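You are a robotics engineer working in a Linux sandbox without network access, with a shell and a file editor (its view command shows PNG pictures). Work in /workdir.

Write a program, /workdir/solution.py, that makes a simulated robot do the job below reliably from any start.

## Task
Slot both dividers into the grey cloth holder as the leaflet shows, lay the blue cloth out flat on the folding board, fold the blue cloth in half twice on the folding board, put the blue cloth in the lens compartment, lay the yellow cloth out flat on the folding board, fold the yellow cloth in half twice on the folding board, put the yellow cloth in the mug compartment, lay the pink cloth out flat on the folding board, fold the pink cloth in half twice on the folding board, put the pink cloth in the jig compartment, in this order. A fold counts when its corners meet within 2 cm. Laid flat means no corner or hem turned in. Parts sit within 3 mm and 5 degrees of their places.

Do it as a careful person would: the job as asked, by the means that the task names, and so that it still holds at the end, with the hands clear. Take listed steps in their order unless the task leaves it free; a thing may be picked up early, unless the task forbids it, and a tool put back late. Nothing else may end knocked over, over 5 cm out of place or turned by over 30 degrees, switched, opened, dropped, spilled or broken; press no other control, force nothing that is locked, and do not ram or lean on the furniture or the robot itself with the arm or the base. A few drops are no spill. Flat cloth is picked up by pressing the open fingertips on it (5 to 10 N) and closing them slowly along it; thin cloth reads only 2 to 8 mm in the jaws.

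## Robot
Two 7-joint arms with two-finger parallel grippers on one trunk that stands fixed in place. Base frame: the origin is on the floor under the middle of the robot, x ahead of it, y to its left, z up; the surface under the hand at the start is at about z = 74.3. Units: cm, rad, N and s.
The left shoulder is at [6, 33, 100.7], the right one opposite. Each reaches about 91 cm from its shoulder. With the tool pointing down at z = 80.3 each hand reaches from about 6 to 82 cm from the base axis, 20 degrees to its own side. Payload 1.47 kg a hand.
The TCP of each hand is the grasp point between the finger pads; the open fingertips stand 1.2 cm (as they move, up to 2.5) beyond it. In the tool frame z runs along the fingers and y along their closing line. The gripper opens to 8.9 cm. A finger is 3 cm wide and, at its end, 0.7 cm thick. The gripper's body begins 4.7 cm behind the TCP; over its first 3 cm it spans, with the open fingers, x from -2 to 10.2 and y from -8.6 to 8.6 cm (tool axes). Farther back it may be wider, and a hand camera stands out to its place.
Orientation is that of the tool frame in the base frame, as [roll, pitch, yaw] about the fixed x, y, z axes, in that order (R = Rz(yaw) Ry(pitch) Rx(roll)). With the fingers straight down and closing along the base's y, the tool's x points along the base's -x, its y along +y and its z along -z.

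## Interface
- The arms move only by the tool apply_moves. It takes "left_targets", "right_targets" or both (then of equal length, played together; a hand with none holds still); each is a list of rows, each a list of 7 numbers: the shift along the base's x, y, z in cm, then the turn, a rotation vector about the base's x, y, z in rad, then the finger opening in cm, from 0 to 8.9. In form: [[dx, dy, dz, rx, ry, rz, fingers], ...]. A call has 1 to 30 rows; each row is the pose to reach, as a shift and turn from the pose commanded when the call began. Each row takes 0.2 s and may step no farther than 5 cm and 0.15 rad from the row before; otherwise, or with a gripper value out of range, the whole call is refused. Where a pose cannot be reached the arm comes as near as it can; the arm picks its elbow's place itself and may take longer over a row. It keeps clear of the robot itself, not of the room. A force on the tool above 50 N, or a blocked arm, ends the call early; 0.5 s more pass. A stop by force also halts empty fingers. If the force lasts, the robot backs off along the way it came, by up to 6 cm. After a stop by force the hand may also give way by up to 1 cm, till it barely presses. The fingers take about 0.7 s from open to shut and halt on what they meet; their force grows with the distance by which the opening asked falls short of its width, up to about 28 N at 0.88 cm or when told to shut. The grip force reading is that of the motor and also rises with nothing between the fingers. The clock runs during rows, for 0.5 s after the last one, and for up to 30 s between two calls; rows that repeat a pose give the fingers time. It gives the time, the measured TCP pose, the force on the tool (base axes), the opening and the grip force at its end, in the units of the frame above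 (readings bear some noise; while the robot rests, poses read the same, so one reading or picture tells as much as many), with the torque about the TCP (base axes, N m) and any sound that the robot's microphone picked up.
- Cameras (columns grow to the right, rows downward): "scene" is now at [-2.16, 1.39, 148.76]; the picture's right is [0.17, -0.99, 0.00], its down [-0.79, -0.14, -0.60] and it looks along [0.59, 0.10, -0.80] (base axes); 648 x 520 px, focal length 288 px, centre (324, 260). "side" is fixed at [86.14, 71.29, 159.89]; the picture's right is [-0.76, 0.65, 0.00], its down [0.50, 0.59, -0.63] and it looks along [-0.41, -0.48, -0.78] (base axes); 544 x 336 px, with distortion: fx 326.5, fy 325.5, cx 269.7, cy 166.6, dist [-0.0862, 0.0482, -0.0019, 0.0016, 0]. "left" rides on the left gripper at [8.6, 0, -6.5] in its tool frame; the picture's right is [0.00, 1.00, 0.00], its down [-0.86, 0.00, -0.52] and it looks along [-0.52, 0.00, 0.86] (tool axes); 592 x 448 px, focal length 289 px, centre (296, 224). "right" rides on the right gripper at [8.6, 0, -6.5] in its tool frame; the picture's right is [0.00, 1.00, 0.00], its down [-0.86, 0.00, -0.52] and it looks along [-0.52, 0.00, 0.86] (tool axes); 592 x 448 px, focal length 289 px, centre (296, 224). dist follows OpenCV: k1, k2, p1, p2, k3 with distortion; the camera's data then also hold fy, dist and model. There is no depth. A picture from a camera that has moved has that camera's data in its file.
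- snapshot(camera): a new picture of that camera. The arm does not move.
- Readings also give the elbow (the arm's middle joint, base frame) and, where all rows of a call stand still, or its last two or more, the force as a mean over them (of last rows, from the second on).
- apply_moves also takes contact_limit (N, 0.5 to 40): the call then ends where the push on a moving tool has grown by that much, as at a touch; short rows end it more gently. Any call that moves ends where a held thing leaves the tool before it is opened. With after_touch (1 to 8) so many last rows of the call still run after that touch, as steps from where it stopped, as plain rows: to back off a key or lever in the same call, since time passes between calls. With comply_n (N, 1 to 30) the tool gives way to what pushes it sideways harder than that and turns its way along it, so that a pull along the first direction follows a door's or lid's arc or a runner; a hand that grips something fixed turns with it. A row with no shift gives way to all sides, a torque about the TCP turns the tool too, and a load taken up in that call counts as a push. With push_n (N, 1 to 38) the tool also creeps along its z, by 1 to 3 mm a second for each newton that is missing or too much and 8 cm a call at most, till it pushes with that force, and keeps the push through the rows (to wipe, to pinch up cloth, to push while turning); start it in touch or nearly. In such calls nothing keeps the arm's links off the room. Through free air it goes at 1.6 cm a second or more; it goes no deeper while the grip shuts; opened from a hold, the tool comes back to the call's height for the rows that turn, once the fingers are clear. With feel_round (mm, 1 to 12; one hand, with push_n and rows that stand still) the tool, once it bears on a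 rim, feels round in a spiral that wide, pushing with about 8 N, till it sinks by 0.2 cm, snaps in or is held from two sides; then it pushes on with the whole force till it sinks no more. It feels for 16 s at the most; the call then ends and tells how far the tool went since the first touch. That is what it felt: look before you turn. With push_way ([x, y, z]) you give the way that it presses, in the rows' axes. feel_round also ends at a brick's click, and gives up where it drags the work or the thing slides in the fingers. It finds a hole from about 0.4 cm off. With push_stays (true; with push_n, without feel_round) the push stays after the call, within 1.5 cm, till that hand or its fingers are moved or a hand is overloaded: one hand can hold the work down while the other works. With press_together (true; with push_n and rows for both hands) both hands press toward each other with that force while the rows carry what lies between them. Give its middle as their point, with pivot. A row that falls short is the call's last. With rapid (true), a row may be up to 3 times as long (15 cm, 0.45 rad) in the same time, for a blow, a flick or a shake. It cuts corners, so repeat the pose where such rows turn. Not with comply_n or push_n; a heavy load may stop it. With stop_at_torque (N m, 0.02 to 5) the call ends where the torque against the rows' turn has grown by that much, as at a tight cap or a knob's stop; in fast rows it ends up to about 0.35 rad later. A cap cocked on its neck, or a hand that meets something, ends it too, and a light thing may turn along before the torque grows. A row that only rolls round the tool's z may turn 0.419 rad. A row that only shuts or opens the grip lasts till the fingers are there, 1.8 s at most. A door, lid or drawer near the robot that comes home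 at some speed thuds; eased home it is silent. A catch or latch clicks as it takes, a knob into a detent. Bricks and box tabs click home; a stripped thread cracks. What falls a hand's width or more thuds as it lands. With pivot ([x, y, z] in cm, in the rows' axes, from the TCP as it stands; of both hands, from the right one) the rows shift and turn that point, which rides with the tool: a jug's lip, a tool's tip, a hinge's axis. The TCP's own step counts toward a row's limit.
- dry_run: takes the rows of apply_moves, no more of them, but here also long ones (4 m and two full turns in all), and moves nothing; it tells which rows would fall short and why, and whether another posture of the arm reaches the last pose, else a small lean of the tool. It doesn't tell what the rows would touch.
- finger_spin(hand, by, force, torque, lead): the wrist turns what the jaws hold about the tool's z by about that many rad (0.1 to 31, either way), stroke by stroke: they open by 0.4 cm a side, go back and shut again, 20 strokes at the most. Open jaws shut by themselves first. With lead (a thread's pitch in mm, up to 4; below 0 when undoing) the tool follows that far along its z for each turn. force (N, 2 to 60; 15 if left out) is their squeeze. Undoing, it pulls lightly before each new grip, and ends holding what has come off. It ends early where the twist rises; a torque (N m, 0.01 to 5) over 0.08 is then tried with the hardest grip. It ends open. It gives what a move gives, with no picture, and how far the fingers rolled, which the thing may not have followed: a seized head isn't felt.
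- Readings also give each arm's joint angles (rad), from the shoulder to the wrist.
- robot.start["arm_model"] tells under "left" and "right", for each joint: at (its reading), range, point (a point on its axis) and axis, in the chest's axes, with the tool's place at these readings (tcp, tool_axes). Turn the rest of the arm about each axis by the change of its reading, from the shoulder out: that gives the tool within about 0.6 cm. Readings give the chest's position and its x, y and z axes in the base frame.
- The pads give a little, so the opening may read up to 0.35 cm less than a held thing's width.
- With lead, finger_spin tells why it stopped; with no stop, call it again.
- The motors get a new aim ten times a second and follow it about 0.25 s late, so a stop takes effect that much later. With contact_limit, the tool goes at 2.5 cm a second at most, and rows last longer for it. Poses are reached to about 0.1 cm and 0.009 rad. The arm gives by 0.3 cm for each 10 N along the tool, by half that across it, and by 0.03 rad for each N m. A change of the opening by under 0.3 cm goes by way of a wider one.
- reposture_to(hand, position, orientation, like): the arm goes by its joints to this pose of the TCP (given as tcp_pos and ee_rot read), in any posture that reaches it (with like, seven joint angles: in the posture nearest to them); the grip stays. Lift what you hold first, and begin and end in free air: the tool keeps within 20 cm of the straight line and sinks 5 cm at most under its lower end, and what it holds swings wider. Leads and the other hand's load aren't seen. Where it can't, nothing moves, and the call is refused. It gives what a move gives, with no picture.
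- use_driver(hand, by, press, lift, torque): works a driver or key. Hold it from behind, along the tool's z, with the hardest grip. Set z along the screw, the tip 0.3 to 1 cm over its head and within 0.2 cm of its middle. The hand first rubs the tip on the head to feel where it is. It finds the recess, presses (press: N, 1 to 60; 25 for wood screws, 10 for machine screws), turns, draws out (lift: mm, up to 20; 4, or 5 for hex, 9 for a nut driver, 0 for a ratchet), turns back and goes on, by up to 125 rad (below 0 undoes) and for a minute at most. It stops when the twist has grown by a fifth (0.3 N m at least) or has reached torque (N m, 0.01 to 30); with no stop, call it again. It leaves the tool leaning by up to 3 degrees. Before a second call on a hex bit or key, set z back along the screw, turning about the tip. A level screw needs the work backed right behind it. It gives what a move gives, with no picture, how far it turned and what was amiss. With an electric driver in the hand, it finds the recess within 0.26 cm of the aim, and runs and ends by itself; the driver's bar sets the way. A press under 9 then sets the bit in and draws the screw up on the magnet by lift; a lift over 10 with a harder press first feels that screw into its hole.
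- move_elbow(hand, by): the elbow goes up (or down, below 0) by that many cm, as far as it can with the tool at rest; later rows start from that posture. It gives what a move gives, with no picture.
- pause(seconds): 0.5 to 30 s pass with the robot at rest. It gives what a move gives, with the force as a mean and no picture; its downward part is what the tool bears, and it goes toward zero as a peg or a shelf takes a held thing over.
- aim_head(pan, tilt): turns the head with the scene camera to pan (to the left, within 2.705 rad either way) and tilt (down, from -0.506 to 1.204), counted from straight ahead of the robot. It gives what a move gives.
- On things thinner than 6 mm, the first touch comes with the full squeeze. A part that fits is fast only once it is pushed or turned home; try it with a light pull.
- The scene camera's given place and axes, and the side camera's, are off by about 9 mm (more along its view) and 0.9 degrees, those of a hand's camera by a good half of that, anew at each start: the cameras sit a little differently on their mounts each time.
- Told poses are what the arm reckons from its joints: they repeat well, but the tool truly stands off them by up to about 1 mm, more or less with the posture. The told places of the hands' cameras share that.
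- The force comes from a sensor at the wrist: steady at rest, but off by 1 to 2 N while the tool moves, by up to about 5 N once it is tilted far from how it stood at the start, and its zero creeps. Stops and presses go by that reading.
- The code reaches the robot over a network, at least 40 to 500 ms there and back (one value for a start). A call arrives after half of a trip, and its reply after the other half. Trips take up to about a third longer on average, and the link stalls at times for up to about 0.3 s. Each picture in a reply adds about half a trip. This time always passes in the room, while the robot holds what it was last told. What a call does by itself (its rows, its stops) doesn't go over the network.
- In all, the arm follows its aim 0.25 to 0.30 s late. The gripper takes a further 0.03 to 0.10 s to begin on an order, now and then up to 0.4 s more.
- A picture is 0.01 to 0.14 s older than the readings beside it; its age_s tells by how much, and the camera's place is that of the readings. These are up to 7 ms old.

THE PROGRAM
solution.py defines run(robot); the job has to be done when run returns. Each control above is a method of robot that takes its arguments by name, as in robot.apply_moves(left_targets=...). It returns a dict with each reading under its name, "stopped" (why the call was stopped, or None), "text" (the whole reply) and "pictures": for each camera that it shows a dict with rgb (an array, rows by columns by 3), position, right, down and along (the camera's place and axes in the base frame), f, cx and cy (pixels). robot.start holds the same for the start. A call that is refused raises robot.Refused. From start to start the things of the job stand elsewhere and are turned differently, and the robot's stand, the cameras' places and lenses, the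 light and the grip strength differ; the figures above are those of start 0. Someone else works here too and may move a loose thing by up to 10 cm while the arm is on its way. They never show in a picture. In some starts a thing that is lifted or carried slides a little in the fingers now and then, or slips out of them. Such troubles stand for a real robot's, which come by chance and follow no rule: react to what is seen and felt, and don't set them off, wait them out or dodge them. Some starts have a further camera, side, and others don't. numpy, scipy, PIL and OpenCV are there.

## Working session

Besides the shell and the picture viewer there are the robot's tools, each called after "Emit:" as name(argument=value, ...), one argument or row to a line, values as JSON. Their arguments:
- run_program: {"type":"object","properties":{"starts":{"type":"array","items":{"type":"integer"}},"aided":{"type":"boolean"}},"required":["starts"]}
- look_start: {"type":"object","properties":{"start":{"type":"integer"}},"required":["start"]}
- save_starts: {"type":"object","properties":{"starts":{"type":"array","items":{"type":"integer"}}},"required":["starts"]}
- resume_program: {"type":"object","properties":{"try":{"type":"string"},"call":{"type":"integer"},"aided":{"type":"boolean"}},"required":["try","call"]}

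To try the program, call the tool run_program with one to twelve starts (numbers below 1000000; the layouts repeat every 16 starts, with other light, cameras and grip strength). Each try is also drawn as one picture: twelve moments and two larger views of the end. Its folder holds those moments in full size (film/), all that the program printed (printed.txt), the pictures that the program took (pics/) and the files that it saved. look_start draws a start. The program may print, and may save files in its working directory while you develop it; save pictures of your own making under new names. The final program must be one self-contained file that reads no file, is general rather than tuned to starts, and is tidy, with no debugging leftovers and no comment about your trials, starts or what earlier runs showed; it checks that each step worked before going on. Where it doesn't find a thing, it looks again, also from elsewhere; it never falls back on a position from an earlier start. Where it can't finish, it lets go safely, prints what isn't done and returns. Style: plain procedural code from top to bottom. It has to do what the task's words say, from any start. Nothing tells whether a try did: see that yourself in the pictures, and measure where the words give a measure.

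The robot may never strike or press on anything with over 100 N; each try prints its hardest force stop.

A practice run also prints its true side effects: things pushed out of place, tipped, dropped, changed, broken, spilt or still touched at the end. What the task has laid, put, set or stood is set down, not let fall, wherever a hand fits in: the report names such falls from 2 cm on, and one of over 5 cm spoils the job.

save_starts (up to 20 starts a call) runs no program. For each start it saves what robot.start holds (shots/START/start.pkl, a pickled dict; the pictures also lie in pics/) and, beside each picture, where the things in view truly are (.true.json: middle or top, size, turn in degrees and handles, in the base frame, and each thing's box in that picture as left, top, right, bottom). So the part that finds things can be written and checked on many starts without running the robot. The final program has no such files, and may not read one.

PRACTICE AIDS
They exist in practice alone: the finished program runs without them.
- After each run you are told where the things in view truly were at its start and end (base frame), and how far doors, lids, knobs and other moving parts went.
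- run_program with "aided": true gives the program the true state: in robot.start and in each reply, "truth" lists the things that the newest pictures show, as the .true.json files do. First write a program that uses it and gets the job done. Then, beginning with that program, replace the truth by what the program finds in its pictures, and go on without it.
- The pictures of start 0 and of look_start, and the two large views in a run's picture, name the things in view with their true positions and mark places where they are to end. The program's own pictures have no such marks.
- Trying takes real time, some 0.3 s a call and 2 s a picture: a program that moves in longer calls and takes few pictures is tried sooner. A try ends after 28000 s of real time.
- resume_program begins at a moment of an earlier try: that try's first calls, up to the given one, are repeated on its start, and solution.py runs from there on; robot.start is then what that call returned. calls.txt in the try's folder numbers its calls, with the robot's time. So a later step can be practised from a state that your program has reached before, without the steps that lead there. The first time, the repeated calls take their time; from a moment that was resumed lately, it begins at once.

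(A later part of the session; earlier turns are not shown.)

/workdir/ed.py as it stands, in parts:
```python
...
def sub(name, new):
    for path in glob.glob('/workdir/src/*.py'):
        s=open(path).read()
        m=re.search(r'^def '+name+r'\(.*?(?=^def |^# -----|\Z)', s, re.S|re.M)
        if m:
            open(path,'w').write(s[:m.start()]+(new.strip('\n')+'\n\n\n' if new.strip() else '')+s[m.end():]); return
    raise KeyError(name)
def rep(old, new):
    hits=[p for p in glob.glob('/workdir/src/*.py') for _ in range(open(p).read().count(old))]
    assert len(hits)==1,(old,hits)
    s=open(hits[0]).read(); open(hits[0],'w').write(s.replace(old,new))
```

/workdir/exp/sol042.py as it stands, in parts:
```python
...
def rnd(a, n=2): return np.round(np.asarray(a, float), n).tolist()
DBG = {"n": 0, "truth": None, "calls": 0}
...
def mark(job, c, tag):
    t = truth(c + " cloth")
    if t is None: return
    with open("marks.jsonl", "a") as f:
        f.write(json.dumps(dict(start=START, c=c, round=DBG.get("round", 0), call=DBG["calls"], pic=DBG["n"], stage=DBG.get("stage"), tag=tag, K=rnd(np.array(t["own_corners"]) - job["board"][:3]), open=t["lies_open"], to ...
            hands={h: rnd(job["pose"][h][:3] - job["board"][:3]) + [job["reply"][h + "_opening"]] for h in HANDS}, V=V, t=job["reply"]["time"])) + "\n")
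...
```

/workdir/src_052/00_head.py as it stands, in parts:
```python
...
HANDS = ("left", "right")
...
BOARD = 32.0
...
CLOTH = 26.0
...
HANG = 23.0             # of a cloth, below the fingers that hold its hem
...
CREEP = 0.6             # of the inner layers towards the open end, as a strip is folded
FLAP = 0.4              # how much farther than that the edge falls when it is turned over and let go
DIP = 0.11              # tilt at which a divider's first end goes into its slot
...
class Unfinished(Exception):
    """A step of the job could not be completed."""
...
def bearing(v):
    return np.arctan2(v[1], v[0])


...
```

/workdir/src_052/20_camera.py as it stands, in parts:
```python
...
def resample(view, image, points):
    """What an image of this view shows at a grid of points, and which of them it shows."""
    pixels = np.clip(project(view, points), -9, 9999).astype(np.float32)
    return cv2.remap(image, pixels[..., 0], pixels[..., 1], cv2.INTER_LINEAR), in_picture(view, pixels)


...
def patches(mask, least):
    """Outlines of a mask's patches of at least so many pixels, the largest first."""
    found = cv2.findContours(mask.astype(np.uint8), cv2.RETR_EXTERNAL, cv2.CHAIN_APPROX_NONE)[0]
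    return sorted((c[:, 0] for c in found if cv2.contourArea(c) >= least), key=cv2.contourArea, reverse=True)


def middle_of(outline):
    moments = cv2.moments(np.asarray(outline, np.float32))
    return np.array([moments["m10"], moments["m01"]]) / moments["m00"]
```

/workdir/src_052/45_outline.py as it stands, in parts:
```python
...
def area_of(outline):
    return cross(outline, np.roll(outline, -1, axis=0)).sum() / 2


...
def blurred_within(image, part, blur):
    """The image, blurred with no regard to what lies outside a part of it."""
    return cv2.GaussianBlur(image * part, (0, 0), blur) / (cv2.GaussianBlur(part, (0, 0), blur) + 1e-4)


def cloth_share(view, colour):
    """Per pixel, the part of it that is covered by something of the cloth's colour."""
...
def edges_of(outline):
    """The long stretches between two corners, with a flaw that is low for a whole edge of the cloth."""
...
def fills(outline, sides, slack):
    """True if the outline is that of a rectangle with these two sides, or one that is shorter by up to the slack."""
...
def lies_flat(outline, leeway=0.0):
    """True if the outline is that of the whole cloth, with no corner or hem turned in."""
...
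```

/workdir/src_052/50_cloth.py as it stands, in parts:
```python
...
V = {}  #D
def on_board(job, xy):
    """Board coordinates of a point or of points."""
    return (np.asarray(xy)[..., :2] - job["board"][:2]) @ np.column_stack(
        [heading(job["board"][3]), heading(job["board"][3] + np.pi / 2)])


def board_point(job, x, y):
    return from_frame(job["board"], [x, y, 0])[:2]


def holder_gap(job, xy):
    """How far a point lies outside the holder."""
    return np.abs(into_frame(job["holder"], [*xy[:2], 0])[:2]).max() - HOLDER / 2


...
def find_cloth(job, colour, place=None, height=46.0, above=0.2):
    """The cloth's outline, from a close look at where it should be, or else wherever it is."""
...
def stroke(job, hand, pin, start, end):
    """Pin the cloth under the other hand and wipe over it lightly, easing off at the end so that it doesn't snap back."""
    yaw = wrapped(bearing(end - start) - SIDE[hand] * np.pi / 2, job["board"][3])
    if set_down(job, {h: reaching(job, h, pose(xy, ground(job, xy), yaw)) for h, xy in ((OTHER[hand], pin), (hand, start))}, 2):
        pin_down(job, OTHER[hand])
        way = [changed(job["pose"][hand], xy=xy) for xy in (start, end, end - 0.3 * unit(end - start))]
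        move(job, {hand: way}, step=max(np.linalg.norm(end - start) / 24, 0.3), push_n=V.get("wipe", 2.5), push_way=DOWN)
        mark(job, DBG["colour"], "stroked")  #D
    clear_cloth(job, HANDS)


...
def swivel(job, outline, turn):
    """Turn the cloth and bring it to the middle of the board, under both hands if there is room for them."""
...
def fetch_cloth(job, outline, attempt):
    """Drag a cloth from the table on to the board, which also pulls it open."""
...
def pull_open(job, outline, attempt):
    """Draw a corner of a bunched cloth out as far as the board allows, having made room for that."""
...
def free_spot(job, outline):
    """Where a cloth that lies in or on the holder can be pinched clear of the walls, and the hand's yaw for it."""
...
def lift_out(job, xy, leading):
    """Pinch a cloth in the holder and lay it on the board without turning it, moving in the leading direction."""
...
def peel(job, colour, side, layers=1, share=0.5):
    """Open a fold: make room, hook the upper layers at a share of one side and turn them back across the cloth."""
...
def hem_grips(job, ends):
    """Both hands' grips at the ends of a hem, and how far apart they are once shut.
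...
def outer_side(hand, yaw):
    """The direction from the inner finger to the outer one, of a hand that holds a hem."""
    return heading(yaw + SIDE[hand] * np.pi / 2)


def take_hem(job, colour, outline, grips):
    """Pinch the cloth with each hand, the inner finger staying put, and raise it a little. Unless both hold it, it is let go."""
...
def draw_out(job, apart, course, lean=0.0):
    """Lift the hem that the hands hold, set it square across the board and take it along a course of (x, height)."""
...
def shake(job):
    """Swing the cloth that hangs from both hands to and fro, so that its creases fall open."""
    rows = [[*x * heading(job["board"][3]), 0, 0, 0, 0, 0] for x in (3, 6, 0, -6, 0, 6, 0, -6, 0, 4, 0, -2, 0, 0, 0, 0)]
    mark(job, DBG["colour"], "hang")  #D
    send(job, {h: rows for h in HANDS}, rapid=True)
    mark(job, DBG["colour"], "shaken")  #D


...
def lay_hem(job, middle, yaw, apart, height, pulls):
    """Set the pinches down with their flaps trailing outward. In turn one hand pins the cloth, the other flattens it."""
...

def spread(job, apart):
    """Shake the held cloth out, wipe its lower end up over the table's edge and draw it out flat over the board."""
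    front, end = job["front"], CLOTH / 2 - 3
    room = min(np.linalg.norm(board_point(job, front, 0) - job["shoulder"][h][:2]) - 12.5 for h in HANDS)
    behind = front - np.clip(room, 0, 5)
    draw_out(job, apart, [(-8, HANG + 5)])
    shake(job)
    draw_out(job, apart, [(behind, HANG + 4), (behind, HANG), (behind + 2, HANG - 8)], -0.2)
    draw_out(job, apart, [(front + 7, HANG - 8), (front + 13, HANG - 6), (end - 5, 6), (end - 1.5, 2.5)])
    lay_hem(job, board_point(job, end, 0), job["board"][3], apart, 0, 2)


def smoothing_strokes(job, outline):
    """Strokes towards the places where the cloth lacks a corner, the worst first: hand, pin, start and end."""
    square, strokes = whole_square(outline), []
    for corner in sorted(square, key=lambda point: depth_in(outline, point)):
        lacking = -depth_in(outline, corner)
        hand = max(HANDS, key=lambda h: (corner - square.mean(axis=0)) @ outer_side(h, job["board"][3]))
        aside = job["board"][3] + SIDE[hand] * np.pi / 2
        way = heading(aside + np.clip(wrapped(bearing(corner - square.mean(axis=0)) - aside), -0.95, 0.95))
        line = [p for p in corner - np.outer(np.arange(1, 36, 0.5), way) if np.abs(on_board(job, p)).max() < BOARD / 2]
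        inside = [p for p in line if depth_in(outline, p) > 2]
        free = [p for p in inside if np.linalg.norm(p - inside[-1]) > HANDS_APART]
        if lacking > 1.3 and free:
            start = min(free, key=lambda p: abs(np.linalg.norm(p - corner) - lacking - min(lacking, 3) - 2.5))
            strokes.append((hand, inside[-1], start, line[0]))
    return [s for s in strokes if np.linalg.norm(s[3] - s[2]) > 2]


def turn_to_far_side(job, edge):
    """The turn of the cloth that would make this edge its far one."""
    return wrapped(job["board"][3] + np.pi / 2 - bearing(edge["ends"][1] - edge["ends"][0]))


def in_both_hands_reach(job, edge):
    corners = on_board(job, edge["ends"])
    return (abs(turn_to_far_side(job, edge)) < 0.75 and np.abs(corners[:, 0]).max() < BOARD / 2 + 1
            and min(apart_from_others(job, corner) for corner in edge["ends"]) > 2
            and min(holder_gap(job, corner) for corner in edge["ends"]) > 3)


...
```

```bash
cd /workdir && cat src/45_outline.py src/99_run.py src/20_camera.py; cat exp/c3.py exp/e26.py; cat mk.sh fin.py ed.py
```

```text
# ---------------------------------------------------------------- the shape of a cloth

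def cross(a, b):
    return a[..., 0] * b[..., 1] - a[..., 1] * b[..., 0]


def area_of(outline):
    return cross(outline, np.roll(outline, -1, axis=0)).sum() / 2


def depth_in(outline, point):
    """How far a point lies inside an outline; below zero outside."""
    return cv2.pointPolygonTest(outline.astype(np.float32), (float(point[0]), float(point[1])), True)


def blurred_within(image, part, blur):
    """The image, blurred with no regard to what lies outside a part of it."""
    return cv2.GaussianBlur(image * part, (0, 0), blur) / (cv2.GaussianBlur(part, (0, 0), blur) + 1e-4)


def cloth_share(view, colour):
    """Per pixel, the part of it that is covered by something of the cloth's colour."""
    sure = colourfulness(view, colour) > (0.45 if colour == "yellow" else 0.25)
    sure = cv2.morphologyEx(sure.astype(np.uint8), cv2.MORPH_OPEN, np.ones((3, 3)))
    tint = cv2.GaussianBlur(view["rgb"].astype(np.float32), (0, 0), 0.6) @ np.float32(TINTS[colour])
    inner, outer = cv2.erode(sure, np.ones((5, 5))), 1 - cv2.dilate(sure, np.ones((7, 7)))
    high, low = (blurred_within(tint, np.float32(part), 2.5) for part in (inner, outer))
    share = np.clip((tint - low) / np.maximum(high - low, 12), 0, 1)
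    return np.where(inner | outer, inner, share).astype(np.float32)


def evenly_spaced(outline):
    """The outline, smoothed, running anticlockwise, with a point every millimetre."""
    outline = gaussian_filter1d(outline[::int(np.sign(area_of(outline)))], 1.5, axis=0, mode="wrap")
    closed = np.vstack([outline, outline[:1]])
    run = np.append(0, np.cumsum(np.linalg.norm(np.diff(closed, axis=0), axis=1)))
    return np.transpose([np.interp(np.arange(0, run[-1], 0.1), run, c) for c in closed.T])


def cloth_outline(view, colour, z):
    """The outline of the cloth as if it lay at this height, or None. Labels and table legs are too slim for it."""
    share = cloth_share(view, colour)
    points = level_grid((5, -110), (110, 100), z, 2)
    covered = (resample(view, share, points)[0] > 0.5).astype(np.uint8)
    depth = cv2.distanceTransform(covered, cv2.DIST_L2, 5) / 2
    if depth.max() < 3.3:
        return None
    parts = cv2.connectedComponents(covered)[1]
    rough = points[(parts == parts.flat[depth.argmax()]) & (depth > 2.2), :2]
    fine = level_grid(rough.min(axis=0) - 8, rough.max(axis=0) + 8, z, 10)
    outline = patches(resample(view, share, fine)[0] > 0.5, 0)[0]
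    return evenly_spaced(fine[outline[:, 1], outline[:, 0], :2])


def fitted_line(points):
    """A point on the best line through these points, its direction along them, and their scatter."""
    middle = points.mean(axis=0)
    way = np.linalg.svd(points - middle, full_matrices=False)[2][0]
    way *= np.sign((points[-1] - points[0]) @ way)
    return middle, way, np.std(cross(points - middle, way))


def stretch_of(outline, first, last):
    return outline.take(range(first, last if last > first else last + len(outline)), axis=0, mode="wrap")


def corners_of(outline):
    """The outline's corners in turn. Their flaw is 0 if sharp and square, and about 1 if doubtful."""
    before, after = outline - np.roll(outline, 25, axis=0), np.roll(outline, -25, axis=0) - outline
    bend = gaussian_filter1d(np.arctan2(cross(before, after), (before * after).sum(axis=1)), 2, mode="wrap")
    found = []
    for i in np.flatnonzero((bend > 0.5) & (bend == maximum_filter1d(bend, 51, mode="wrap"))):
        a, into, rough_a = fitted_line(stretch_of(outline, i - 55, i - 10))
        b, out, rough_b = fitted_line(stretch_of(outline, i + 10, i + 55))
        place = a + into * cross(b - a, out) / max(cross(into, out), 0.3)
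        blunt = np.linalg.norm(stretch_of(outline, i - 15, i + 15) - place, axis=1).min()
        askew = np.arctan2(cross(into, out), into @ out) - np.pi / 2
        flaw = np.linalg.norm([askew / 0.6, blunt / 1.2, rough_a / 0.35, rough_b / 0.35])
        found.append({"index": i, "place": place if blunt < 0.7 else outline[i], "flaw": min(flaw, 1.5)})
    return found


def edges_of(outline):
    """The long stretches between two corners, with a flaw that is low for a whole edge of the cloth."""
    found = []
    for first, last in itertools.permutations(corners_of(outline), 2):
        chord = last["place"] - first["place"]
        between = stretch_of(outline, first["index"], last["index"])
        bulge = np.abs(cross(between - first["place"], unit(chord))).max()
        spare = np.linalg.norm(chord) - CLOTH
        misfit = spare / 1.5 if spare > 0 else min(-spare / 5, 0.7 - spare / 15)
        if HANDS_APART + 3 < np.linalg.norm(chord) and bulge < 6:
            found.append({"ends": (first["place"], last["place"]), "span": np.linalg.norm(chord),
                          "length": min(max(len(between) / 10, CLOTH + spare), CLOTH + spare + 2, CLOTH),
                          "flaw": np.linalg.norm([first["flaw"], last["flaw"], bulge / 3, misfit])})
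    return found


def quadrangle(outline):
    """The four-sided figure that fits an outline: its corners, anticlockwise."""
    box = cv2.boxPoints(cv2.minAreaRect(outline.astype(np.float32)))
    ends = sorted(np.linalg.norm(outline - corner, axis=1).argmin() for corner in box)
    sides = [stretch_of(outline, first, last) for first, last in zip(ends, np.roll(ends, -1))]
    found = []
    for before, after in zip(sides[-1:] + sides[:-1], sides):
        (a, into, _), (b, out, _) = fitted_line(before[-70:][:62]), fitted_line(after[:70][-62:])
        found.append(a + into * cross(b - a, out) / max(cross(into, out), 0.3))
    return np.array(found)


def edge_towards(figure, direction):
    """The figure's corners, beginning with the two of the side that faces a direction."""
    middles = (figure + np.roll(figure, -1, axis=0)) / 2 - figure.mean(axis=0)
    return np.roll(figure, -np.argmax([unit(middle) @ heading(direction) for middle in middles]), axis=0)


def side_lengths(figure):
    return np.linalg.norm(np.roll(figure, -1, axis=0) - figure, axis=1)


def fills(outline, sides, slack):
    """True if the outline is that of a rectangle with these two sides, or one that is shorter by up to the slack."""
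    figure = quadrangle(outline)
    missing = max(-depth_in(outline, corner) for corner in figure)
    spare = np.sort(side_lengths(figure)) - np.repeat(sorted(sides), 2)
    return (area_of(outline) > np.prod(np.subtract(sides, 0.58 * slack)) and missing < slack / 2
            and -slack < spare.min() and spare.max() < slack / 2)


def lies_flat(outline, leeway=0.0):
    """True if the outline is that of the whole cloth, with no corner or hem turned in."""
    box = cv2.boxPoints(cv2.minAreaRect(outline.astype(np.float32)))
    diagonals = [unit(corner - box.mean(axis=0)) for corner in box]
    tips = np.array([outline[(outline @ way).argmax()] for way in diagonals])
    blunt = max(np.ptp(cross(outline[(tip - outline) @ way < 1], way)) for tip, way in zip(tips, diagonals))
    return (area_of(outline) > (0.915 - 0.025 * leeway) * CLOTH ** 2 and blunt < 3.4 + 0.6 * leeway
            and side_lengths(tips).min() > CLOTH - 2.3 - 0.6 * leeway)


def whole_square(outline):
    """The corners that the cloth would have if it were smoothed out from its best corner."""
    def fit(axes):
        local = outline @ axes.T
        return np.sum((local - local.min(axis=0)).min(axis=1) < 1.2) - 60 * max(np.ptp(local, axis=0).max() - CLOTH - 1, 0)

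    axes = max((np.array([heading(yaw), heading(yaw + np.pi / 2)]) for yaw in np.arange(0, 2 * np.pi, 0.02)), key=fit)
    return ((outline @ axes.T).min(axis=0) + 0.2 + CLOTH * np.array([(0, 0), (1, 0), (1, 1), (0, 1)])) @ axes


def layer_corners(view, colour, place, outward):
    """The corners that show of a folded cloth's layers, near a place where they point in a direction.

    Those that stick out are tips of the outline. That of the top layer is where two edges meet that shade what is below."""
    points = level_grid(place[:2] - 8, place[:2] + 8, place[2], 15)
    covered = np.float32(resample(view, cloth_share(view, colour), points)[0] > 0.5)
    inner = cv2.erode(covered, np.ones((3, 3)))
    light = resample(view, np.log(view["rgb"].astype(np.float32).max(axis=2) + 5), points)[0]
    steps, rim = (np.dstack(np.gradient(image)[::-1]) for image in (
        blurred_within(light, inner, 1.2) - blurred_within(light, inner, 3.5), cv2.GaussianBlur(covered, (0, 0), 1.2)))
    grain = np.median(np.append(np.abs(steps[inner > 0]), 0))
    edges = steps * inner[..., None] / max(0.006, 3.4 * grain) + 6 * rim
    arms = np.zeros((2, *light.shape))
    for (arm, side), askew in itertools.product(zip(arms, (1, -1)), np.linspace(-0.4, 0.4, 13)):
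        facing, line = outward + side * np.pi / 4 + askew, np.zeros((101, 101), np.float32)
        cv2.line(line, (50, 50), np.int32(50.5 + 49 * heading(facing + side * np.pi / 2)), 1)
        np.maximum(arm, cv2.filter2D(np.clip(-edges @ heading(facing), 0, 1), -1, line / line.sum()), out=arm)
    disc = cv2.getStructuringElement(cv2.MORPH_ELLIPSE, (15, 15))
    near = np.linalg.norm(points - place, axis=2) < 4.5

    def peaks(image, least):
        return points[near & (image > least) & (image == cv2.dilate(image, np.ones((7, 7)))), :2]

    squares = sorted(peaks(cv2.GaussianBlur(arms.min(axis=0), (0, 0), 1.2), 0.65), key=lambda p: p @ heading(outward))
    return [*squares[:1], *peaks(covered * cv2.filter2D(1 - covered, -1, disc / disc.sum()), 0.6)]


def gap_between(corners):
    """How far the farthest two of these corners lie apart."""
    return max((np.linalg.norm(a - b) for a in corners for b in corners), default=CLOTH)


# ---------------------------------------------------------------- the job

def put_away(job, colour):
    """Lay a cloth out, fold it twice and stow it. After a step that did not come out well, begin it anew."""
    place = None
    for attempt in range(8):
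        DBG["round"] = attempt; variants(job, colour, attempt); stage("L", colour)  #D
        outline = lay_out(job, colour, place)
        place = job["board"][:2]
        stage("F1", colour)  #D
        side = fold_once(job, colour, outline, attempt)
        stage("F2", colour)  #D
        outline = None if side is None else fold_again(job, colour, side, attempt)
        stage("S", colour)  #D
        if outline is not None and stow(job, colour, outline, side):
            return
    raise Unfinished("its folds would not come out well")


def let_all_go(job):
    """Set down whatever a hand still holds, open the fingers and take the hands up."""
    for hand in HANDS:
        if job["opening"][hand] == 0 and job["reply"][hand + "_opening"] > 0.02:
            touch_down(job, hand, WORK_LEVEL + 1.5, step=0.5)
        set_fingers(job, [hand], min(job["reply"][hand + "_opening"] + 2, WIDE), 3)
        rise(job, [hand], WORK_LEVEL + 20, step=2)


def run(robot):
    job = connect(robot)
    steps = [(f"slot the {colour} divider", slot_divider, colour) for colour in SLOTS]
    steps += [(f"lay out, fold and stow the {colour} cloth", put_away, colour) for colour in LABELS]
    try:
        survey(job)
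        while steps:
            _, step, colour = steps[0]
            step(job, colour)
            steps.pop(0)
        park(job)
    except (Unfinished, robot.Refused) as trouble:
        log("@FAIL", trouble)  #D
        let_all_go(job)
        print(f"Stopped, as {trouble}. Not done: " + "; ".join(text for text, _, _ in steps))
# ---------------------------------------------------------------- seeing

def photo(job, camera):
    return dict(job["robot"].snapshot(camera=camera)["pictures"][camera], camera=camera)


def mounted(picture, mounts):
    """The picture with its camera's place and axes corrected for how it sits on its mount."""
    mount = mounts.get(picture["camera"], np.zeros(6))
    axes = np.column_stack([picture["right"], picture["down"], picture["along"]])
    return dict(picture, eye=picture["position"] + axes @ mount[:3],
                axes=axes @ Rotation.from_rotvec(mount[3:6]).as_matrix())


def look(job, camera):
    return mounted(photo(job, camera), job["mount"])


def project(view, points):
    local = (np.asarray(points, float) - view["eye"]) @ view["axes"]
    return local[..., :2] / np.maximum(local[..., 2:], 1e-3) * view["f"] + [view["cx"], view["cy"]] - 0.5


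def rays(view, pixels):
    flat = (np.asarray(pixels, float) + 0.5 - [view["cx"], view["cy"]]) / view["f"]
    return np.concatenate([flat, np.ones_like(flat[..., :1])], axis=-1) @ view["axes"].T


def on_level(view, pixels, z):
    way = rays(view, pixels)
    return view["eye"] + way * (z - view["eye"][2]) / way[..., 2:]


def in_picture(view, pixels, margin=2):
    size = np.array(view["rgb"].shape[1::-1])
    return np.all((pixels >= margin) & (pixels <= size - 1 - margin), axis=-1)


def level_grid(low, high, z, per_cm):
    """Points of a level rectangle, with x along the columns and y along the rows."""
    xs, ys = np.meshgrid(*(np.arange(a, b, 1 / per_cm) for a, b in zip(low, high)))
    return np.dstack([xs, ys, np.full_like(xs, z)])


def resample(view, image, points):
    """What an image of this view shows at a grid of points, and which of them it shows."""
    pixels = np.clip(project(view, points), -9, 9999).astype(np.float32)
    return cv2.remap(image, pixels[..., 0], pixels[..., 1], cv2.INTER_LINEAR), in_picture(view, pixels)


def viewing_pose(job, hand, target, height, yaw, slant):
    """A pose whose camera looks down on the target past the open fingers, as steeply as it can."""
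    target = np.asarray(target, float)[:3]
    outward = heading(azimuth(job, hand, target))
    for more in np.arange(0, 0.8, 0.04):
        q = pose((0, 0), 0, yaw, 0.33 * heading(yaw) + slant + more * outward, WIDE)
        axes = tool_axes(q)
        q[:3] = target - axes @ (height * np.array([-np.sin(0.33), 0, np.cos(0.33)]) + CAMERA_AT)
        if stretch(job, hand, q) < ARM_LENGTH - 3:
            break
    return q


def look_at(job, hand, target, height=34.0, yaw=None, slant=(0.0, 0.0)):
    ahead = azimuth(job, hand, target)
    yaw = ahead if yaw is None else wrapped(yaw, ahead)
    move(job, {hand: viewing_pose(job, hand, target, height, yaw, slant)}, hold=2)
    return look(job, hand)


def colourfulness(view, colour):
    """Per pixel, the saturation if the hue is that of the named colour, and else zero."""
    hue, spread = HUES[colour]
    hsv = cv2.cvtColor(cv2.GaussianBlur(view["rgb"].astype(np.float32), (0, 0), 0.7), cv2.COLOR_RGB2HSV)
    near = np.abs(wrapped(hsv[..., 0], hue, 360) - hue) < spread
    return hsv[..., 1] * near * (hsv[..., 2] > 20)


def patches(mask, least):
    """Outlines of a mask's patches of at least so many pixels, the largest first."""
    found = cv2.findContours(mask.astype(np.uint8), cv2.RETR_EXTERNAL, cv2.CHAIN_APPROX_NONE)[0]
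    return sorted((c[:, 0] for c in found if cv2.contourArea(c) >= least), key=cv2.contourArea, reverse=True)


def middle_of(outline):
    moments = cv2.moments(np.asarray(outline, np.float32))
    return np.array([moments["m10"], moments["m01"]]) / moments["m00"]


import os, json
START = int(os.getcwd().split("start")[-1].split("_")[0]) if "start" in os.getcwd() else 0
def mark(job, c, tag):
    t = truth(c + " cloth")
    if t is None: return
    with open("marks.jsonl", "a") as f:
        f.write(json.dumps(dict(start=START, c=c, round=DBG.get("round", 0), call=DBG["calls"], pic=DBG["n"], stage=DBG.get("stage"), tag=tag, K=rnd(np.array(t["own_corners"]) - job["board"][:3]), open=t["lies_open"], top=round(t["top_z"] - 74.3, 1),
            hands={h: rnd(job["pose"][h][:3] - job["board"][:3]) + [job["reply"][h + "_opening"]] for h in HANDS}, V=V, t=job["reply"]["time"])) + "\n")
def snap(job, hands, tag):
    old = DBG.get("tag"); DBG["tag"] = "z " + tag
    for h in hands: photo(job, h)
    DBG["tag"] = old
def stage(name, c):
    DBG["stage"] = name; DBG["colour"] = c; DBG["tag"] = name + " " + c
def closeup(job, hand, c, xy, tag):
    old = DBG.get("tag"); DBG["tag"] = "c " + tag + " " + c
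    look_at(job, hand, [*xy, job["board"][2]], 19)
    DBG["tag"] = old
def corners(c): return np.array(truth(c + " cloth")["own_corners"])[:, :2]
END = 1600
def variants(job, colour, n): pass
_find_cloth = find_cloth
def find_cloth(job, *a):
    if job["reply"]["time"] > END: raise Unfinished("time")
    return _find_cloth(job, *a)
#!/bin/bash
cd /workdir; cat src/*.py exp/dbg.py "$@" > solution.py; python3 -m py_compile solution.py; python3 undefined.py solution.py; date
import glob,re,subprocess
s=''.join(open(f).read() for f in sorted(glob.glob('/workdir/src/*.py')))
s='\n'.join(l for l in s.split('\n') if not l.endswith('#D'))
s=re.sub(r'\n{4,}','\n\n\n',s); s=re.sub(r'(# -{20,}.*)\n\n\n',r'\1\n\n',s).rstrip()+'\n'
open('/workdir/solution.py','w').write(s)
for n in re.findall(r'^def (\w+)',s,re.M)+re.findall(r'^([A-Z_]+) =',s,re.M):
    if len(re.findall(r'\b'+n+r'\b',s))<2 and n!='run': print('unused',n)
print([(i+1,len(l)) for i,l in enumerate(s.split('\n')) if len(l)>125],len(s.split('\n')))
subprocess.run('python3 -m py_compile solution.py; python3 undefined.py solution.py; date',shell=True,cwd='/workdir')
import re,glob
def sub(name, new):
    for path in glob.glob('/workdir/src/*.py'):
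        s=open(path).read()
        m=re.search(r'^def '+name+r'\(.*?(?=^def |^# -----|\Z)', s, re.S|re.M)
        if m:
            open(path,'w').write(s[:m.start()]+(new.strip('\n')+'\n\n\n' if new.strip() else '')+s[m.end():]); return
    raise KeyError(name)
def rep(old, new):
    hits=[p for p in glob.glob('/workdir/src/*.py') for _ in range(open(p).read().count(old))]
    assert len(hits)==1,(old,hits)
    s=open(hits[0]).read(); open(hits[0],'w').write(s.replace(old,new))
```

```bash
cd /workdir && diff src_051/60_fold.py src/60_fold.py | head -300; diff src_051/00_head.py src/00_head.py; cat t17.py
```

```text
12,13c12,13
< def lower_hem(job, colour):
<     """The middle and yaw of the hem that lies ahead of the hands, or None if it is curled or askew."""
---
> def lower_hem(job, colour, leeway):
>     """The middle and yaw of the hem ahead of the hands, and the hand at its flatter end. None if it is curled or askew."""
15,19c15,24
<     left, right = (corner_in_view(job, h, colour, board_point(job, 7, SIDE[h] * CLOTH / 2), forward + SIDE[h] * np.pi / 4)
<                    for h in HANDS)
<     V.update(seen_left=rnd(left - job["board"][:2]), seen_right=rnd(right - job["board"][:2])); mark(job, colour, "servo" if job["pose"]["left"][2] > 79 else "servo2")  #D
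<     slack, yaw = max(CLOTH - np.linalg.norm(left - right), 0), wrapped(bearing(left - right) - np.pi / 2, forward)
<     return ((left + right) / 2, yaw) if slack < 2.2 and abs(yaw - forward) < 0.14 else None
---
>     ends = {h: corner_in_view(job, h, colour, board_point(job, 7, SIDE[h] * CLOTH / 2), forward + SIDE[h] * np.pi / 4)
>             for h in HANDS}
>     V.update(seen_left=rnd(ends["left"] - job["board"][:2]), seen_right=rnd(ends["right"] - job["board"][:2])); mark(job, colour, "servo" if job["pose"]["left"][2] > 79 else "servo2")  #D
>     hem = ends["left"] - ends["right"]
>     slack, askew = max(CLOTH - 0.5 - np.linalg.norm(hem), 0), wrapped(bearing(hem) - np.pi / 2 - forward)
>     if slack > 1.4 + leeway or abs(askew) > 0.11 + 0.03 * leeway:
>         return None
>     neat = "left" if askew < 0 else "right"
>     middle = (ends["left"] + ends["right"]) / 2 - min(slack / 2, 13 * abs(askew)) * outer_side(neat, forward)
>     return middle, forward + askew, neat
31a37,54
> def match_corners(job, colour, middle, yaw, neat):
>     """Stroke the strip's top corners out to where they belong on the lower ones. True if they then meet."""
>     outward = {h: outer_side(h, yaw) for h in HANDS}
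>     for strokes_left in (2, 1, 0):
>         stacks = {h: layer_corners(look(job, h), colour, np.append(middle + (CLOTH / 2 - 1) * outward[h], job["board"][2] + 0.4),
>                                    yaw + SIDE[h] * np.pi / 4) for h in HANDS}
>         V["stacks"] = [rnd([p - job["board"][:2] for p in stacks[h]]) for h in HANDS]; V["neat"] = neat; mark(job, colour, "match")  #D
>         if not all(stacks.values()):
>             return False
>         short = {h: max((stacks[h] - stacks[h][0]) @ outward[h]) - CREEP * (h == neat) for h in HANDS}
>         hand = max(HANDS, key=short.get)
>         if short[hand] < 0.65 or not strokes_left:
>             break
>         start = stacks[hand][0] - 0.9 * outward[hand] - INSET * heading(yaw)
>         stroke(job, hand, start - 19 * outward[hand], start, start + (short[hand] + 0.3) * outward[hand])
>     return all(gap_between(found) < 1.9 and np.ptp(np.dot(found, heading(yaw))) < 1.4 for found in stacks.values())
> 
> 
35c58
<     Gives the outline of the strip, or None if the fold did not come out well."""
---
>     Gives the side of the strip's neater end, 1 for left and -1 for right, or None if the fold did not come out well."""
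42c65
<     hem = lower_hem(job, colour)
---
>     hem = lower_hem(job, colour, min(attempt / 2, 1))
47,55c70,76
<     steer_hem(job, *hem, apart, [(0, INSET + 1.5, 2.8, 1.5), (0, INSET + 0.3, 1.7, 0.7)])
<     middle, yaw = lower_hem(job, colour) or hem
<     lay_hem(job, middle - INSET * heading(yaw) + CREEP * outer_side("left", yaw), yaw, apart, 0.35, 3)
<     outline = find_cloth(job, colour, job["board"][:2], 38, 0.4)
<     V["fig"] = rnd(on_board(job, quadrangle(outline))); mark(job, colour, "end")  #D
<     if fills(outline, (CLOTH, CLOTH / 2), 3.2):
<         stacks = [corners_at(job, colour, outline, forward + SIDE[h] * np.pi / 4) for h in HANDS]
<         if all(gap_between(found) < 2.1 and np.ptp(on_board(job, found)[:, 0]) < 1.3 for found in stacks):
<             return outline
---
>     steer_hem(job, *hem[:2], apart, [(0, INSET + 1.5, 2.8, 1.5), (0, INSET + 0.3, 1.7, 0.7)])
>     middle, yaw, neat = lower_hem(job, colour, 1) or hem
>     lay_hem(job, middle - INSET * heading(yaw) - 0.1 * outer_side(neat, yaw), yaw, apart, 0.35, 1)
>     met = match_corners(job, colour, middle, yaw, neat)
>     mark(job, colour, "end")  #D
>     if met:
>         return SIDE[neat]
61,62c82,83
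< def unfold(job, colour, stack):
<     """Open a cloth on the board that is folded twice and has its four corners in this direction."""
---
> def unfold(job, colour, hems, side):
>     """Open a cloth on the board that is folded twice, from this side, and has its four hems in a direction."""
66c87
<         a, b = edge_towards(quadrangle(outline), stack - np.pi / 4)[:2]
---
>         a, b = edge_towards(quadrangle(outline), hems)[:2]
68c89
<         peel(job, colour, forward + np.pi / 2, 0.35)
---
>         peel(job, colour, forward - side * np.pi / 2, 2, 0.5 + 0.15 * side)
114,115c135,136
< def grip_at_edge(job, hand, colour, outline, aside, share, hold, layers):
<     """Turn the cloth's right side to the robot, slide it out over the table's edge and grip it at a share of its length.
---
> def grip_at_edge(job, hand, colour, outline, side, aside, share, hold, layers):
>     """Turn one side of the cloth to the robot, slide it out over the table's edge and grip it at a share of its length.
118,119c139,141
<     a, b, c, d = edge_towards(quadrangle(outline), job["board"][3] - np.pi / 2)
<     left, right = np.linalg.norm(a - d), np.linalg.norm(b - c)
---
>     order = [0, 1, 2, 3] if side < 0 else [1, 0, 3, 2]
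>     a, b, c, d = edge_towards(quadrangle(outline), job["board"][3] + side * np.pi / 2)[order]
>     lengths = np.linalg.norm([a - d, b - c], axis=1)
126c148
<         outward = bearing(a + b - c - d) if lengthwise else bearing(c - d) - np.pi / 2
---
>         outward = bearing(b - a) + side * (np.pi / 2 + 0.07) if lengthwise else bearing(c - d) + side * np.pi / 2
130c152
<         if abs(turn) > 0.05 * layers or np.any(np.abs(on_board(job, goal) - on_board(job, point)) > (0.35, 1.5)):
---
>         if abs(turn) > 0.04 * layers or np.any(np.abs(on_board(job, goal) - on_board(job, point)) > (0.35, 1.8)):
137c159
<         outline = find_cloth(job, colour, goal + (left / 2 - inside) * heading(job["board"][3]), 42, 0.2 * layers)
---
>         outline = find_cloth(job, colour, goal + (lengths[0] / 2 - inside) * heading(job["board"][3]), 42, 0.2 * layers)
139,140c161,162
<         a, b, c, d = edge_towards(quadrangle(outline), job["board"][3] + np.pi)
<         if max(abs(np.linalg.norm(a - d) - left), abs(np.linalg.norm(b - c) - right)) > 3.5:
---
>         a, b, c, d = edge_towards(quadrangle(outline), job["board"][3] + np.pi)[order]
>         if np.abs(np.linalg.norm([a - d, b - c], axis=1) - lengths).max() > 3.5:
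142c164
<         a, b = d + left * unit(a - d), c + right * unit(b - c)
---
>         a, b = d + lengths[0] * unit(a - d), c + lengths[1] * unit(b - c)
194,196c216,219
< def fold_again(job, colour, outline, attempt):
<     """Take one end of the strip at the table's edge and lay it on the other end. The outline then, or None."""
<     forward, ahead = job["board"][3], heading(job["board"][3])
---
> def fold_again(job, colour, side, attempt):
>     """Take the strip's end of this side at the table's edge and lay it on the other end. The outline then, or None."""
>     forward = job["board"][3]
>     outline = find_cloth(job, colour, job["board"][:2], 38, 0.4)
198,201c221,225
<     hold = forward, -1, np.clip((midline(job) - aside - 2) / 60, 0, 0.6)
<     share, low, roll = 0.55, 1.8 + FINGER / 2 * np.sin(hold[2]), -0.4
<     grip = grip_at_edge(job, "left", colour, outline, aside, share, hold, 2)
<     if grip is None:
---
>     pitch = np.clip((midline(job) - aside - 2) / 60, 0, 0.6)
>     share, low, roll = V.get("share", 0.6), 1.8 + FINGER / 2 * np.sin(pitch), -0.4
>     grip = fills(outline, (CLOTH, CLOTH / 2), 3.6) and grip_at_edge(
>         job, "left", colour, outline, side, aside, share, (forward, -1, pitch), 2)
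>     if not grip:
204,209c228,233
<     point = a + share * (b - a)
<     start = point + depth * ahead
<     spare = np.linalg.norm(c - b) - CLOTH
<     goal = c + (point - b) - (depth + FLAP + spare / 2 + 1.5 * (point - b) @ ahead) * ahead
<     arc = [rolled(hold, start + (goal - start) * (t / 2 + (1 - np.cos(np.pi * t)) / 4),
<                   job["board"][2] + low - 0.9 * (1 - t) + 8.3 * np.sin(np.pi * t), SCOOP_ROLL + t * (roll - SCOOP_ROLL))
---
>     ahead, start = unit(c - b), a + share * (b - a) + depth * heading(forward)
>     twist = 2 * wrapped(bearing(ahead) - forward)
>     goal = c + (start - b) - (2 * (start - b) @ ahead + FLAP + (np.linalg.norm(c - b) - CLOTH) / 2) * ahead
>     arc = [rolled((forward + t * twist, -1, pitch), start + (goal - start) * (t / 2 + (1 - np.cos(np.pi * t)) / 4),
>                   job["board"][2] + low - 0.9 * (1 - t) + 8.3 * np.sin(np.pi * t),
>                   np.interp(t, (0, 0.45, 0.67, 1), (SCOOP_ROLL, V.get("over", roll), roll + 0.1, roll)))
211c235
<     if not carry(job, "left", arc[:6], 1.6):
---
>     if not carry(job, "left", arc[:8], 1.6):
213c237,238
<     lowest = corner_in_view(job, "left", colour, c, forward - np.pi / 4)
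---
>     stack = bearing(ahead) + side * np.pi / 4
>     lowest = corner_in_view(job, "left", colour, c, stack)
216c241
<     if not carry(job, "left", [changed(q, by=slid) for q in arc[6:]], 1.6):
---
>     if not carry(job, "left", [changed(q, by=slid) for q in arc[8:]], 1.6):
218,219c243,244
<     slip_out(job, "left", goal + slid, hold, job["board"][2] + low, roll, depth + 0.5)
<     pat(job, "left", c + slid + 1.7 * unit(d - c), forward)
---
>     slip_out(job, "left", goal + slid, (forward + twist, -1, pitch), job["board"][2] + low, roll, depth + 0.5)
>     pat(job, "left", c + slid + 1.7 * unit(d - c), bearing(ahead))
223,225c248,250
<         found = corners_at(job, colour, outline, forward - np.pi / 4)
<         V["gap"] = rnd(gap_between(found + [lowest])); mark(job, colour, "gap")  #D
<         if found and gap_between(found + [lowest]) < min(1.65 + 0.1 * attempt, 2):
---
>         found = corners_at(job, colour, outline, stack)
>         V["gap"] = rnd(gap_between(found + [c + slid])); mark(job, colour, "gap")  #D
>         if found and gap_between(found + [c + slid]) < min(1.75 + 0.1 * attempt, 2):
227c252
<     unfold(job, colour, forward - np.pi / 4)
---
>     unfold(job, colour, forward + side * np.pi / 2, side)
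231c256
< def stow(job, colour, outline):
---
> def stow(job, colour, outline, side):
237c262
<     grip = grip_at_edge(job, "right", colour, outline, aside, share, hold, 4)
---
>     grip = grip_at_edge(job, "right", colour, outline, side, aside, share, hold, 4)
246,247c271,272
<     ahead, left = heading(hold[0]), heading(hold[0] + np.pi / 2)
<     goal = centre + (depth - 5.3) * ahead - 3.4 * left
---
>     ahead, spine = heading(hold[0]), heading(hold[0] - side * np.pi / 2)
>     goal = centre + (depth - 5.3) * ahead - 3.4 * spine
256c281
<     pat(job, "right", centre - 6.2 * ahead - 5.0 * left, hold[0] + np.pi)
---
>     pat(job, "right", centre - 6.2 * ahead - 5.0 * spine, hold[0] + np.pi)
259d283
<     stack = hold[0] - 3 * np.pi / 4
261c285
<             and gap_between(corners_at(job, colour, outline, stack)) < 1.95):
---
>             and gap_between(corners_at(job, colour, outline, bearing(-ahead - spine))) < 1.95):
264,265c288,289
<     lift_out(job, point_on_side(outline, bearing(left), 0.5) - 2.8 * left, bearing(left))
<     unfold(job, colour, stack)
---
>     lift_out(job, point_on_side(outline, bearing(spine), 0.5) - 2.8 * spine, bearing(spine))
>     unfold(job, colour, bearing(-ahead), side)
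49c49
< CREEP = 0.45            # of the inner layers towards the open end, as a strip is folded
---
> CREEP = 0.6             # of the inner layers towards the open end, as a strip is folded
from t16 import *
import t13
if not os.path.exists('/tmp/cl.pkl'):
    X=list(closeups([50,51,52],['F1','F2','S']))+list(matches([52])); Y=[]
    for name,c,p,G,place,out in X:
        points = level_grid(place[:2] - 8, place[:2] + 8, place[2], 15)
        Y.append((name,G,place,out,points,np.float32(resample(p, cloth_share(p, c), points)[0] > 0.5),resample(p, np.log(p["rgb"].astype(np.float32).max(axis=2) + 5), points)[0]))
    pickle.dump(Y,open('/tmp/cl.pkl','wb'))
Y=pickle.load(open('/tmp/cl.pkl','rb'))
def top(place,outward,points,covered,light,k=1.0,thr=0.006,noise=3.4,lev=0.65,b2=3.5):
    inner = cv2.erode(covered, np.ones((3, 3)))
    fine,coarse, rim = (np.dstack(np.gradient(image)[::-1]) for image in (
        blurred_within(light, inner, 1.2), blurred_within(light, inner, b2), cv2.GaussianBlur(covered, (0, 0), 1.2)))
    grain = np.median(np.append(np.abs((fine-coarse)[inner > 0]), 0))
    steps=fine*np.clip(1-k*np.linalg.norm(coarse,axis=2)/(np.linalg.norm(fine,axis=2)+1e-6),0,1)[...,None] if k else fine-coarse
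    edges = steps * inner[..., None] / max(thr, noise * grain) + 6 * rim
    arms = np.zeros((2, *light.shape))
    for (arm, side), askew in itertools.product(zip(arms, (1, -1)), np.linspace(-0.4, 0.4, 13)):
        facing, line = outward + side * np.pi / 4 + askew, np.zeros((101, 101), np.float32)
        cv2.line(line, (50, 50), np.int32(50.5 + 49 * heading(facing + side * np.pi / 2)), 1)
        np.maximum(arm, cv2.filter2D(np.float32(np.clip(-edges @ heading(facing), 0, 1)), -1, line / line.sum()), out=arm)
    near = np.linalg.norm(points - place, axis=2) < 4.5
    im=cv2.GaussianBlur(arms.min(axis=0), (0, 0), 1.2)
    return sorted(points[near & (im > lev) & (im == cv2.dilate(im, np.ones((7, 7)))), :2], key=lambda p: p @ heading(outward))[:1]
for kw in eval(sys.argv[1]):
    E=[]
    for name,G,place,out,*r in Y:
        T=top(place,out,*r,**kw)
        E.append((name,(T[0]-G[-1,:2])@heading(out),np.min(np.linalg.norm(G[:,:2]-T[0],axis=1)),np.linalg.norm(T[0]-G[-1,:2]) if len(G)==2 or name[:2]!='52' else 0) if T else (name,9,9,9))
    print(kw,len(E),'none',sum(e[2]==9 for e in E),'false',[(e[0],round(e[2],1)) for e in E if 1<e[2]<9].__len__(),'missed top',sorted(round(float(e[3]),1) for e in E if e[2]<=1 and e[3]>.9))
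```

```bash
cd /workdir && cat > /tmp/e1.py <<'EOF'
import sys; sys.path.insert(0,'/workdir')
from ed import *
rep('''    covered = np.float32(resample(view, cloth_share(view, colour), points)[0] > 0.5)
    inner = cv2.erode(covered, np.ones((3, 3)))
''','''    covered = cv2.fillPoly(np.zeros(points.shape[:2], np.float32),
                           patches(resample(view, cloth_share(view, colour), points)[0] > 0.5, 0)[:1], 1)
    inner = cv2.erode(covered, np.ones((3, 3)))
''')
rep('''    steps, rim = (np.dstack(np.gradient(image)[::-1]) for image in (
        blurred_within(light, inner, 1.2) - blurred_within(light, inner, 3.5), cv2.GaussianBlur(covered, (0, 0), 1.2)))
    grain = np.median(np.append(np.abs(steps[inner > 0]), 0))
    edges = steps * inner[..., None] / max(0.006, 3.4 * grain) + 6 * rim
''','''    fine, coarse, rim = (np.dstack(np.gradient(image)[::-1]) for image in (
        blurred_within(light, inner, 1.2), blurred_within(light, inner, 3.5), cv2.GaussianBlur(covered, (0, 0), 1.2)))
    grain = np.median(np.append(np.abs(fine - coarse)[inner > 0], 0))
    sharp = np.clip(1 - 1.5 * np.linalg.norm(coarse, axis=2) / (np.linalg.norm(fine, axis=2) + 1e-6), 0, 1)
    edges = np.float32(fine * (sharp * inner)[..., None] / max(0.004, 2.8 * grain) + 6 * rim)
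''')
sub('whole_square','')
sub('smoothing_strokes','')
rep('V.get("wipe", 2.5)','2.5')
rep('CREEP = 0.6 ','CREEP = 0.5 ')
rep('FLAP = 0.4  ','FLAP = 0.15 ')
rep('short[hand] < 0.65','short[hand] < 0.55')
sub('spread','''
def tauten(job, apart, spare):
    """Hold the cloth up and draw the hands apart by the spare length, or till its hem is taut. How far apart they are then."""
    pulls = []
    for width in np.linspace(apart, apart + spare, round(spare / 0.7) + 1):
        draw_out(job, width, [(-8, HANG + 5)])
        pulls.append(sum(-outer_side(h, job["board"][3]) @ job["reply"][h + "_wrist_force"][:2] for h in HANDS))
        if pulls[-1] > min(pulls) + 3:
            draw_out(job, apart, [(-8, HANG + 5)])
            break
        apart = width
    V["pulls"] = rnd(pulls); V["spare"] = rnd(spare); mark(job, DBG["colour"], "taut")  #D
    return apart


def spread(job, apart, spare):
    """Shake the held cloth out, wipe its lower end up over the table's edge and draw it out flat over the board."""
    front, end = job["front"], CLOTH / 2 - 3
    room = min(np.linalg.norm(board_point(job, front, 0) - job["shoulder"][h][:2]) - 12.5 for h in HANDS)
    behind, apart = front - np.clip(room, 0, 5), tauten(job, apart, spare)
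    shake(job)
    draw_out(job, apart, [(behind, HANG + 4), (behind, HANG), (behind + 2, HANG - 8)], -0.2)
    draw_out(job, apart, [(front + 7, HANG - 8), (front + 13, HANG - 6), (end - 5, 6), (end - 1.5, 2.5)])
    lay_hem(job, board_point(job, end, 0), job["board"][3], apart, 0, 2)
''')
rep('''        spread(job, apart)
''','''        spread(job, apart, 0)
''')
rep('''                          "length": min(max(len(between) / 10, CLOTH + spare), CLOTH + spare + 2, CLOTH),
''','')
sub('lay_out','''
def lay_out(job, colour, folded):
    """Work on the cloth, which may have been folded before, till it lies flat and square on the board. Its outline then."""
    spreads = turns = near_misses = stalls = widest = 0
    for attempt in range(60):
        outline = find_cloth(job, colour, job["board"][:2] if folded or attempt else None)
        middle, area = middle_of(outline), area_of(outline) / CLOTH ** 2
        flat = lies_flat(outline, np.clip(near_misses / 6 - 0.3, 0, 1))
        near_misses += lies_flat(outline, 1)
        if area > min(widest + 0.04, 0.8):
            widest, stalls = area, 0
        favour = 3 if flat else 0.3 * turns if turns else -1 if spreads else 0.2
        edge = min(edges_of(outline), default=None,
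                   key=lambda e: e["flaw"] + 0.05 * abs(turn_to_far_side(job, e)) - favour * in_both_hands_reach(job, e))
        if holder_gap(job, middle) <= 2:
            mark(job, colour, "unfold")  #D
            lift_out(job, *free_spot(job, outline))
        elif np.abs(on_board(job, middle)).max() > BOARD / 2:
            mark(job, colour, "fetch")  #D
            fetch_cloth(job, outline, attempt)
        elif stalls > 2 and area < 0.55 or folded and fills(outline, (CLOTH, CLOTH / 2 - 0.5), 2.6):
            peel(job, colour, job["board"][3])
            widest = spreads = turns = 0
        elif edge is None or turns > 2 or stalls > 2:
            mark(job, colour, "pull")  #D
            pull_open(job, outline, attempt)
            spreads, stalls, turns = 0, (stalls + 1) % 4, 0
        elif not in_both_hands_reach(job, edge) or flat and np.abs(on_board(job, outline)).max() > BOARD / 2:
            mark(job, colour, "turn%.1f" % turn_to_far_side(job, edge))  #D
            swivel(job, outline, turn_to_far_side(job, edge))
            spreads, turns = 0, turns + 1
        elif flat:
            mark(job, colour, "end")  #D
            return outline
        else:
            mark(job, colour, "spread")  #D
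            grips, apart = hem_grips(job, edge["ends"])
            if take_hem(job, colour, outline, grips):
                spread(job, apart - 0.4, max(CLOTH - edge["span"], 0))
            spreads, stalls, turns = spreads + 1, stalls + 1, 0
    raise Unfinished("it would not lie flat")
''')
rep('''    place = None
    for attempt in range(8):''','''    for attempt in range(8):''')
rep('''lay_out(job, colour, place)
        place = job["board"][:2]
''','''lay_out(job, colour, attempt > 0)
''')
rep('bearing(b - a) + side * (np.pi / 2 + 0.07) if lengthwise','bearing(a + b - c - d) if lengthwise')
EOF
python3 /tmp/e1.py; cat d26.py; cat d25.py | head -40; grep -n "def hand_search" -A25 src/30_survey.py
```

```text
from st import *
R=[]
for n in sys.argv[1].split(','):
  for name,L,t in rounds(n):
    if ('F1','open') not in t or ('F1','servo2') not in t: continue
    i=idx(t); V=t['F1','servo2']['V']; sk=V['seen_left'][0]-V['seen_right'][0]; V1=t['F1','servo']['V']; sk1=V1['seen_left'][0]-V1['seen_right'][0]
    first=[m for m in L if m['stage']=='F1' and m['tag'] in('match','end')][0]
    K0=t['L','end']['K'][i]; S=t['F1','servo2']['K'][i]; O=t['F1','open']['K'][i]; E=first['K'][i]; H=t['F1','open']['hands']
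    lo=lambda K:K[0,0]-K[3,0]; hi=lambda K:K[1,0]-K[2,0]
    R.append((sk,'%s %s flat lo %4.1f hi %4.1f shear %4.1f| seen %4.1f %4.1f true %4.1f | hands %4.1f | open lo %4.1f hi %4.1f | end lo %4.1f hi %4.1f  err %4.1f mean %4.1f'%(n,name,lo(K0),hi(K0),(K0[1,1]+K0[2,1]-K0[0,1]-K0[3,1])/2,sk1,sk,lo(S),H['left'][0]-H['right'][0],lo(O),hi(O),lo(E),hi(E),hi(E)-lo(E),(E[1,0]+E[2,0]-E[0,0]-E[3,0])/2),hi(E)-lo(E)))
for _,s,e in sorted(R):
    if s[:2]==sys.argv[1][:2] or abs(_)>1.2: print(s)
x,y=np.array([(r[0],r[2]) for r in R]).T; p=np.polyfit(x,y,1); print(len(x),p.round(2).tolist(),y.std(),(y-np.polyval(p,x)).std())
from st import *
for ns in sys.argv[1:]:
 X=[];Y=[]
 for n in ns.split(','):
  for name,L,t in rounds(n):
    if ('F2','end') not in t or ('F2','held') not in t or ('L','end') not in t: continue
    i=idx(t); r=t['F2','ready']['K'][i]
    sg=1
    if r[0,0]<r[3,0]: i=i[::-1]; sg=-1
    M=np.array([1,sg,1]); K=lambda tag,s='F2':t[s,tag]['K'][i]*M; H=lambda tag:np.array(t['F2',tag]['hands']['left'][:3])*M
    e=K('end'); r=K('ready'); a,b,c,d=np.array(t['F2','ready']['V']['fig'])*M[:2]
    ang=np.arctan2(*(c-b)[::-1])
    if abs((e[2]-e[3])[0]-.6)>1.3: continue
    X.append([1,-19-b[0]-2,b[0]-a[0],np.linalg.norm(c-b)-26,ang*10,t['F2','ready']['V']['misses']>0]); Y.append([*((e[3]+e[2]-e[0]-e[1])/2)[:2],(e[3]-e[0])[0]])
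 X=np.array(X);Y=np.array(Y); w=np.linalg.lstsq(X,Y,rcond=None)[0]; print(ns,len(X),np.round(w.T,2).tolist(),'mean',Y.mean(0).round(2).tolist(),'sd',Y.std(0).round(2).tolist(),(Y-X@w).std(0).round(2).tolist(),X.mean(0).round(2).tolist(),X.std(0).round(2).tolist())
136:def hand_search(job, finder, places):
137-    """What the finder makes of a close look at one of these places, or None."""
138-    for place in places:
139-        hand = min(HANDS, key=lambda h: np.linalg.norm(parked(job, h)[:3] - place))
140-        park(job, [OTHER[hand]])
141-        found = finder(look_at(job, hand, place, 46))
142-        if found is not None:
143-            return found
144-    return None
145-
146-
147-def locate_board(job):
148-    """Look for the board with the head till it is seen in the same place with the hands out of the way."""
149-    def finder(view):
150-        return find_board(view, WORK_LEVEL)
151-
152-    for _ in range(5):
153-        seen = head_search(job, finder)
154-        if seen is None:
155-            move(job, {h: changed(job["pose"][h], by=(0, 12 * SIDE[h], 0)) for h in HANDS})
156-        elif "board" in job and np.linalg.norm(seen - job["board"]) < 3:
157-            return
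158-        else:
159-            job["board"] = seen
160-            park(job)
161-    raise Unfinished("the folding board is not to be seen")
```

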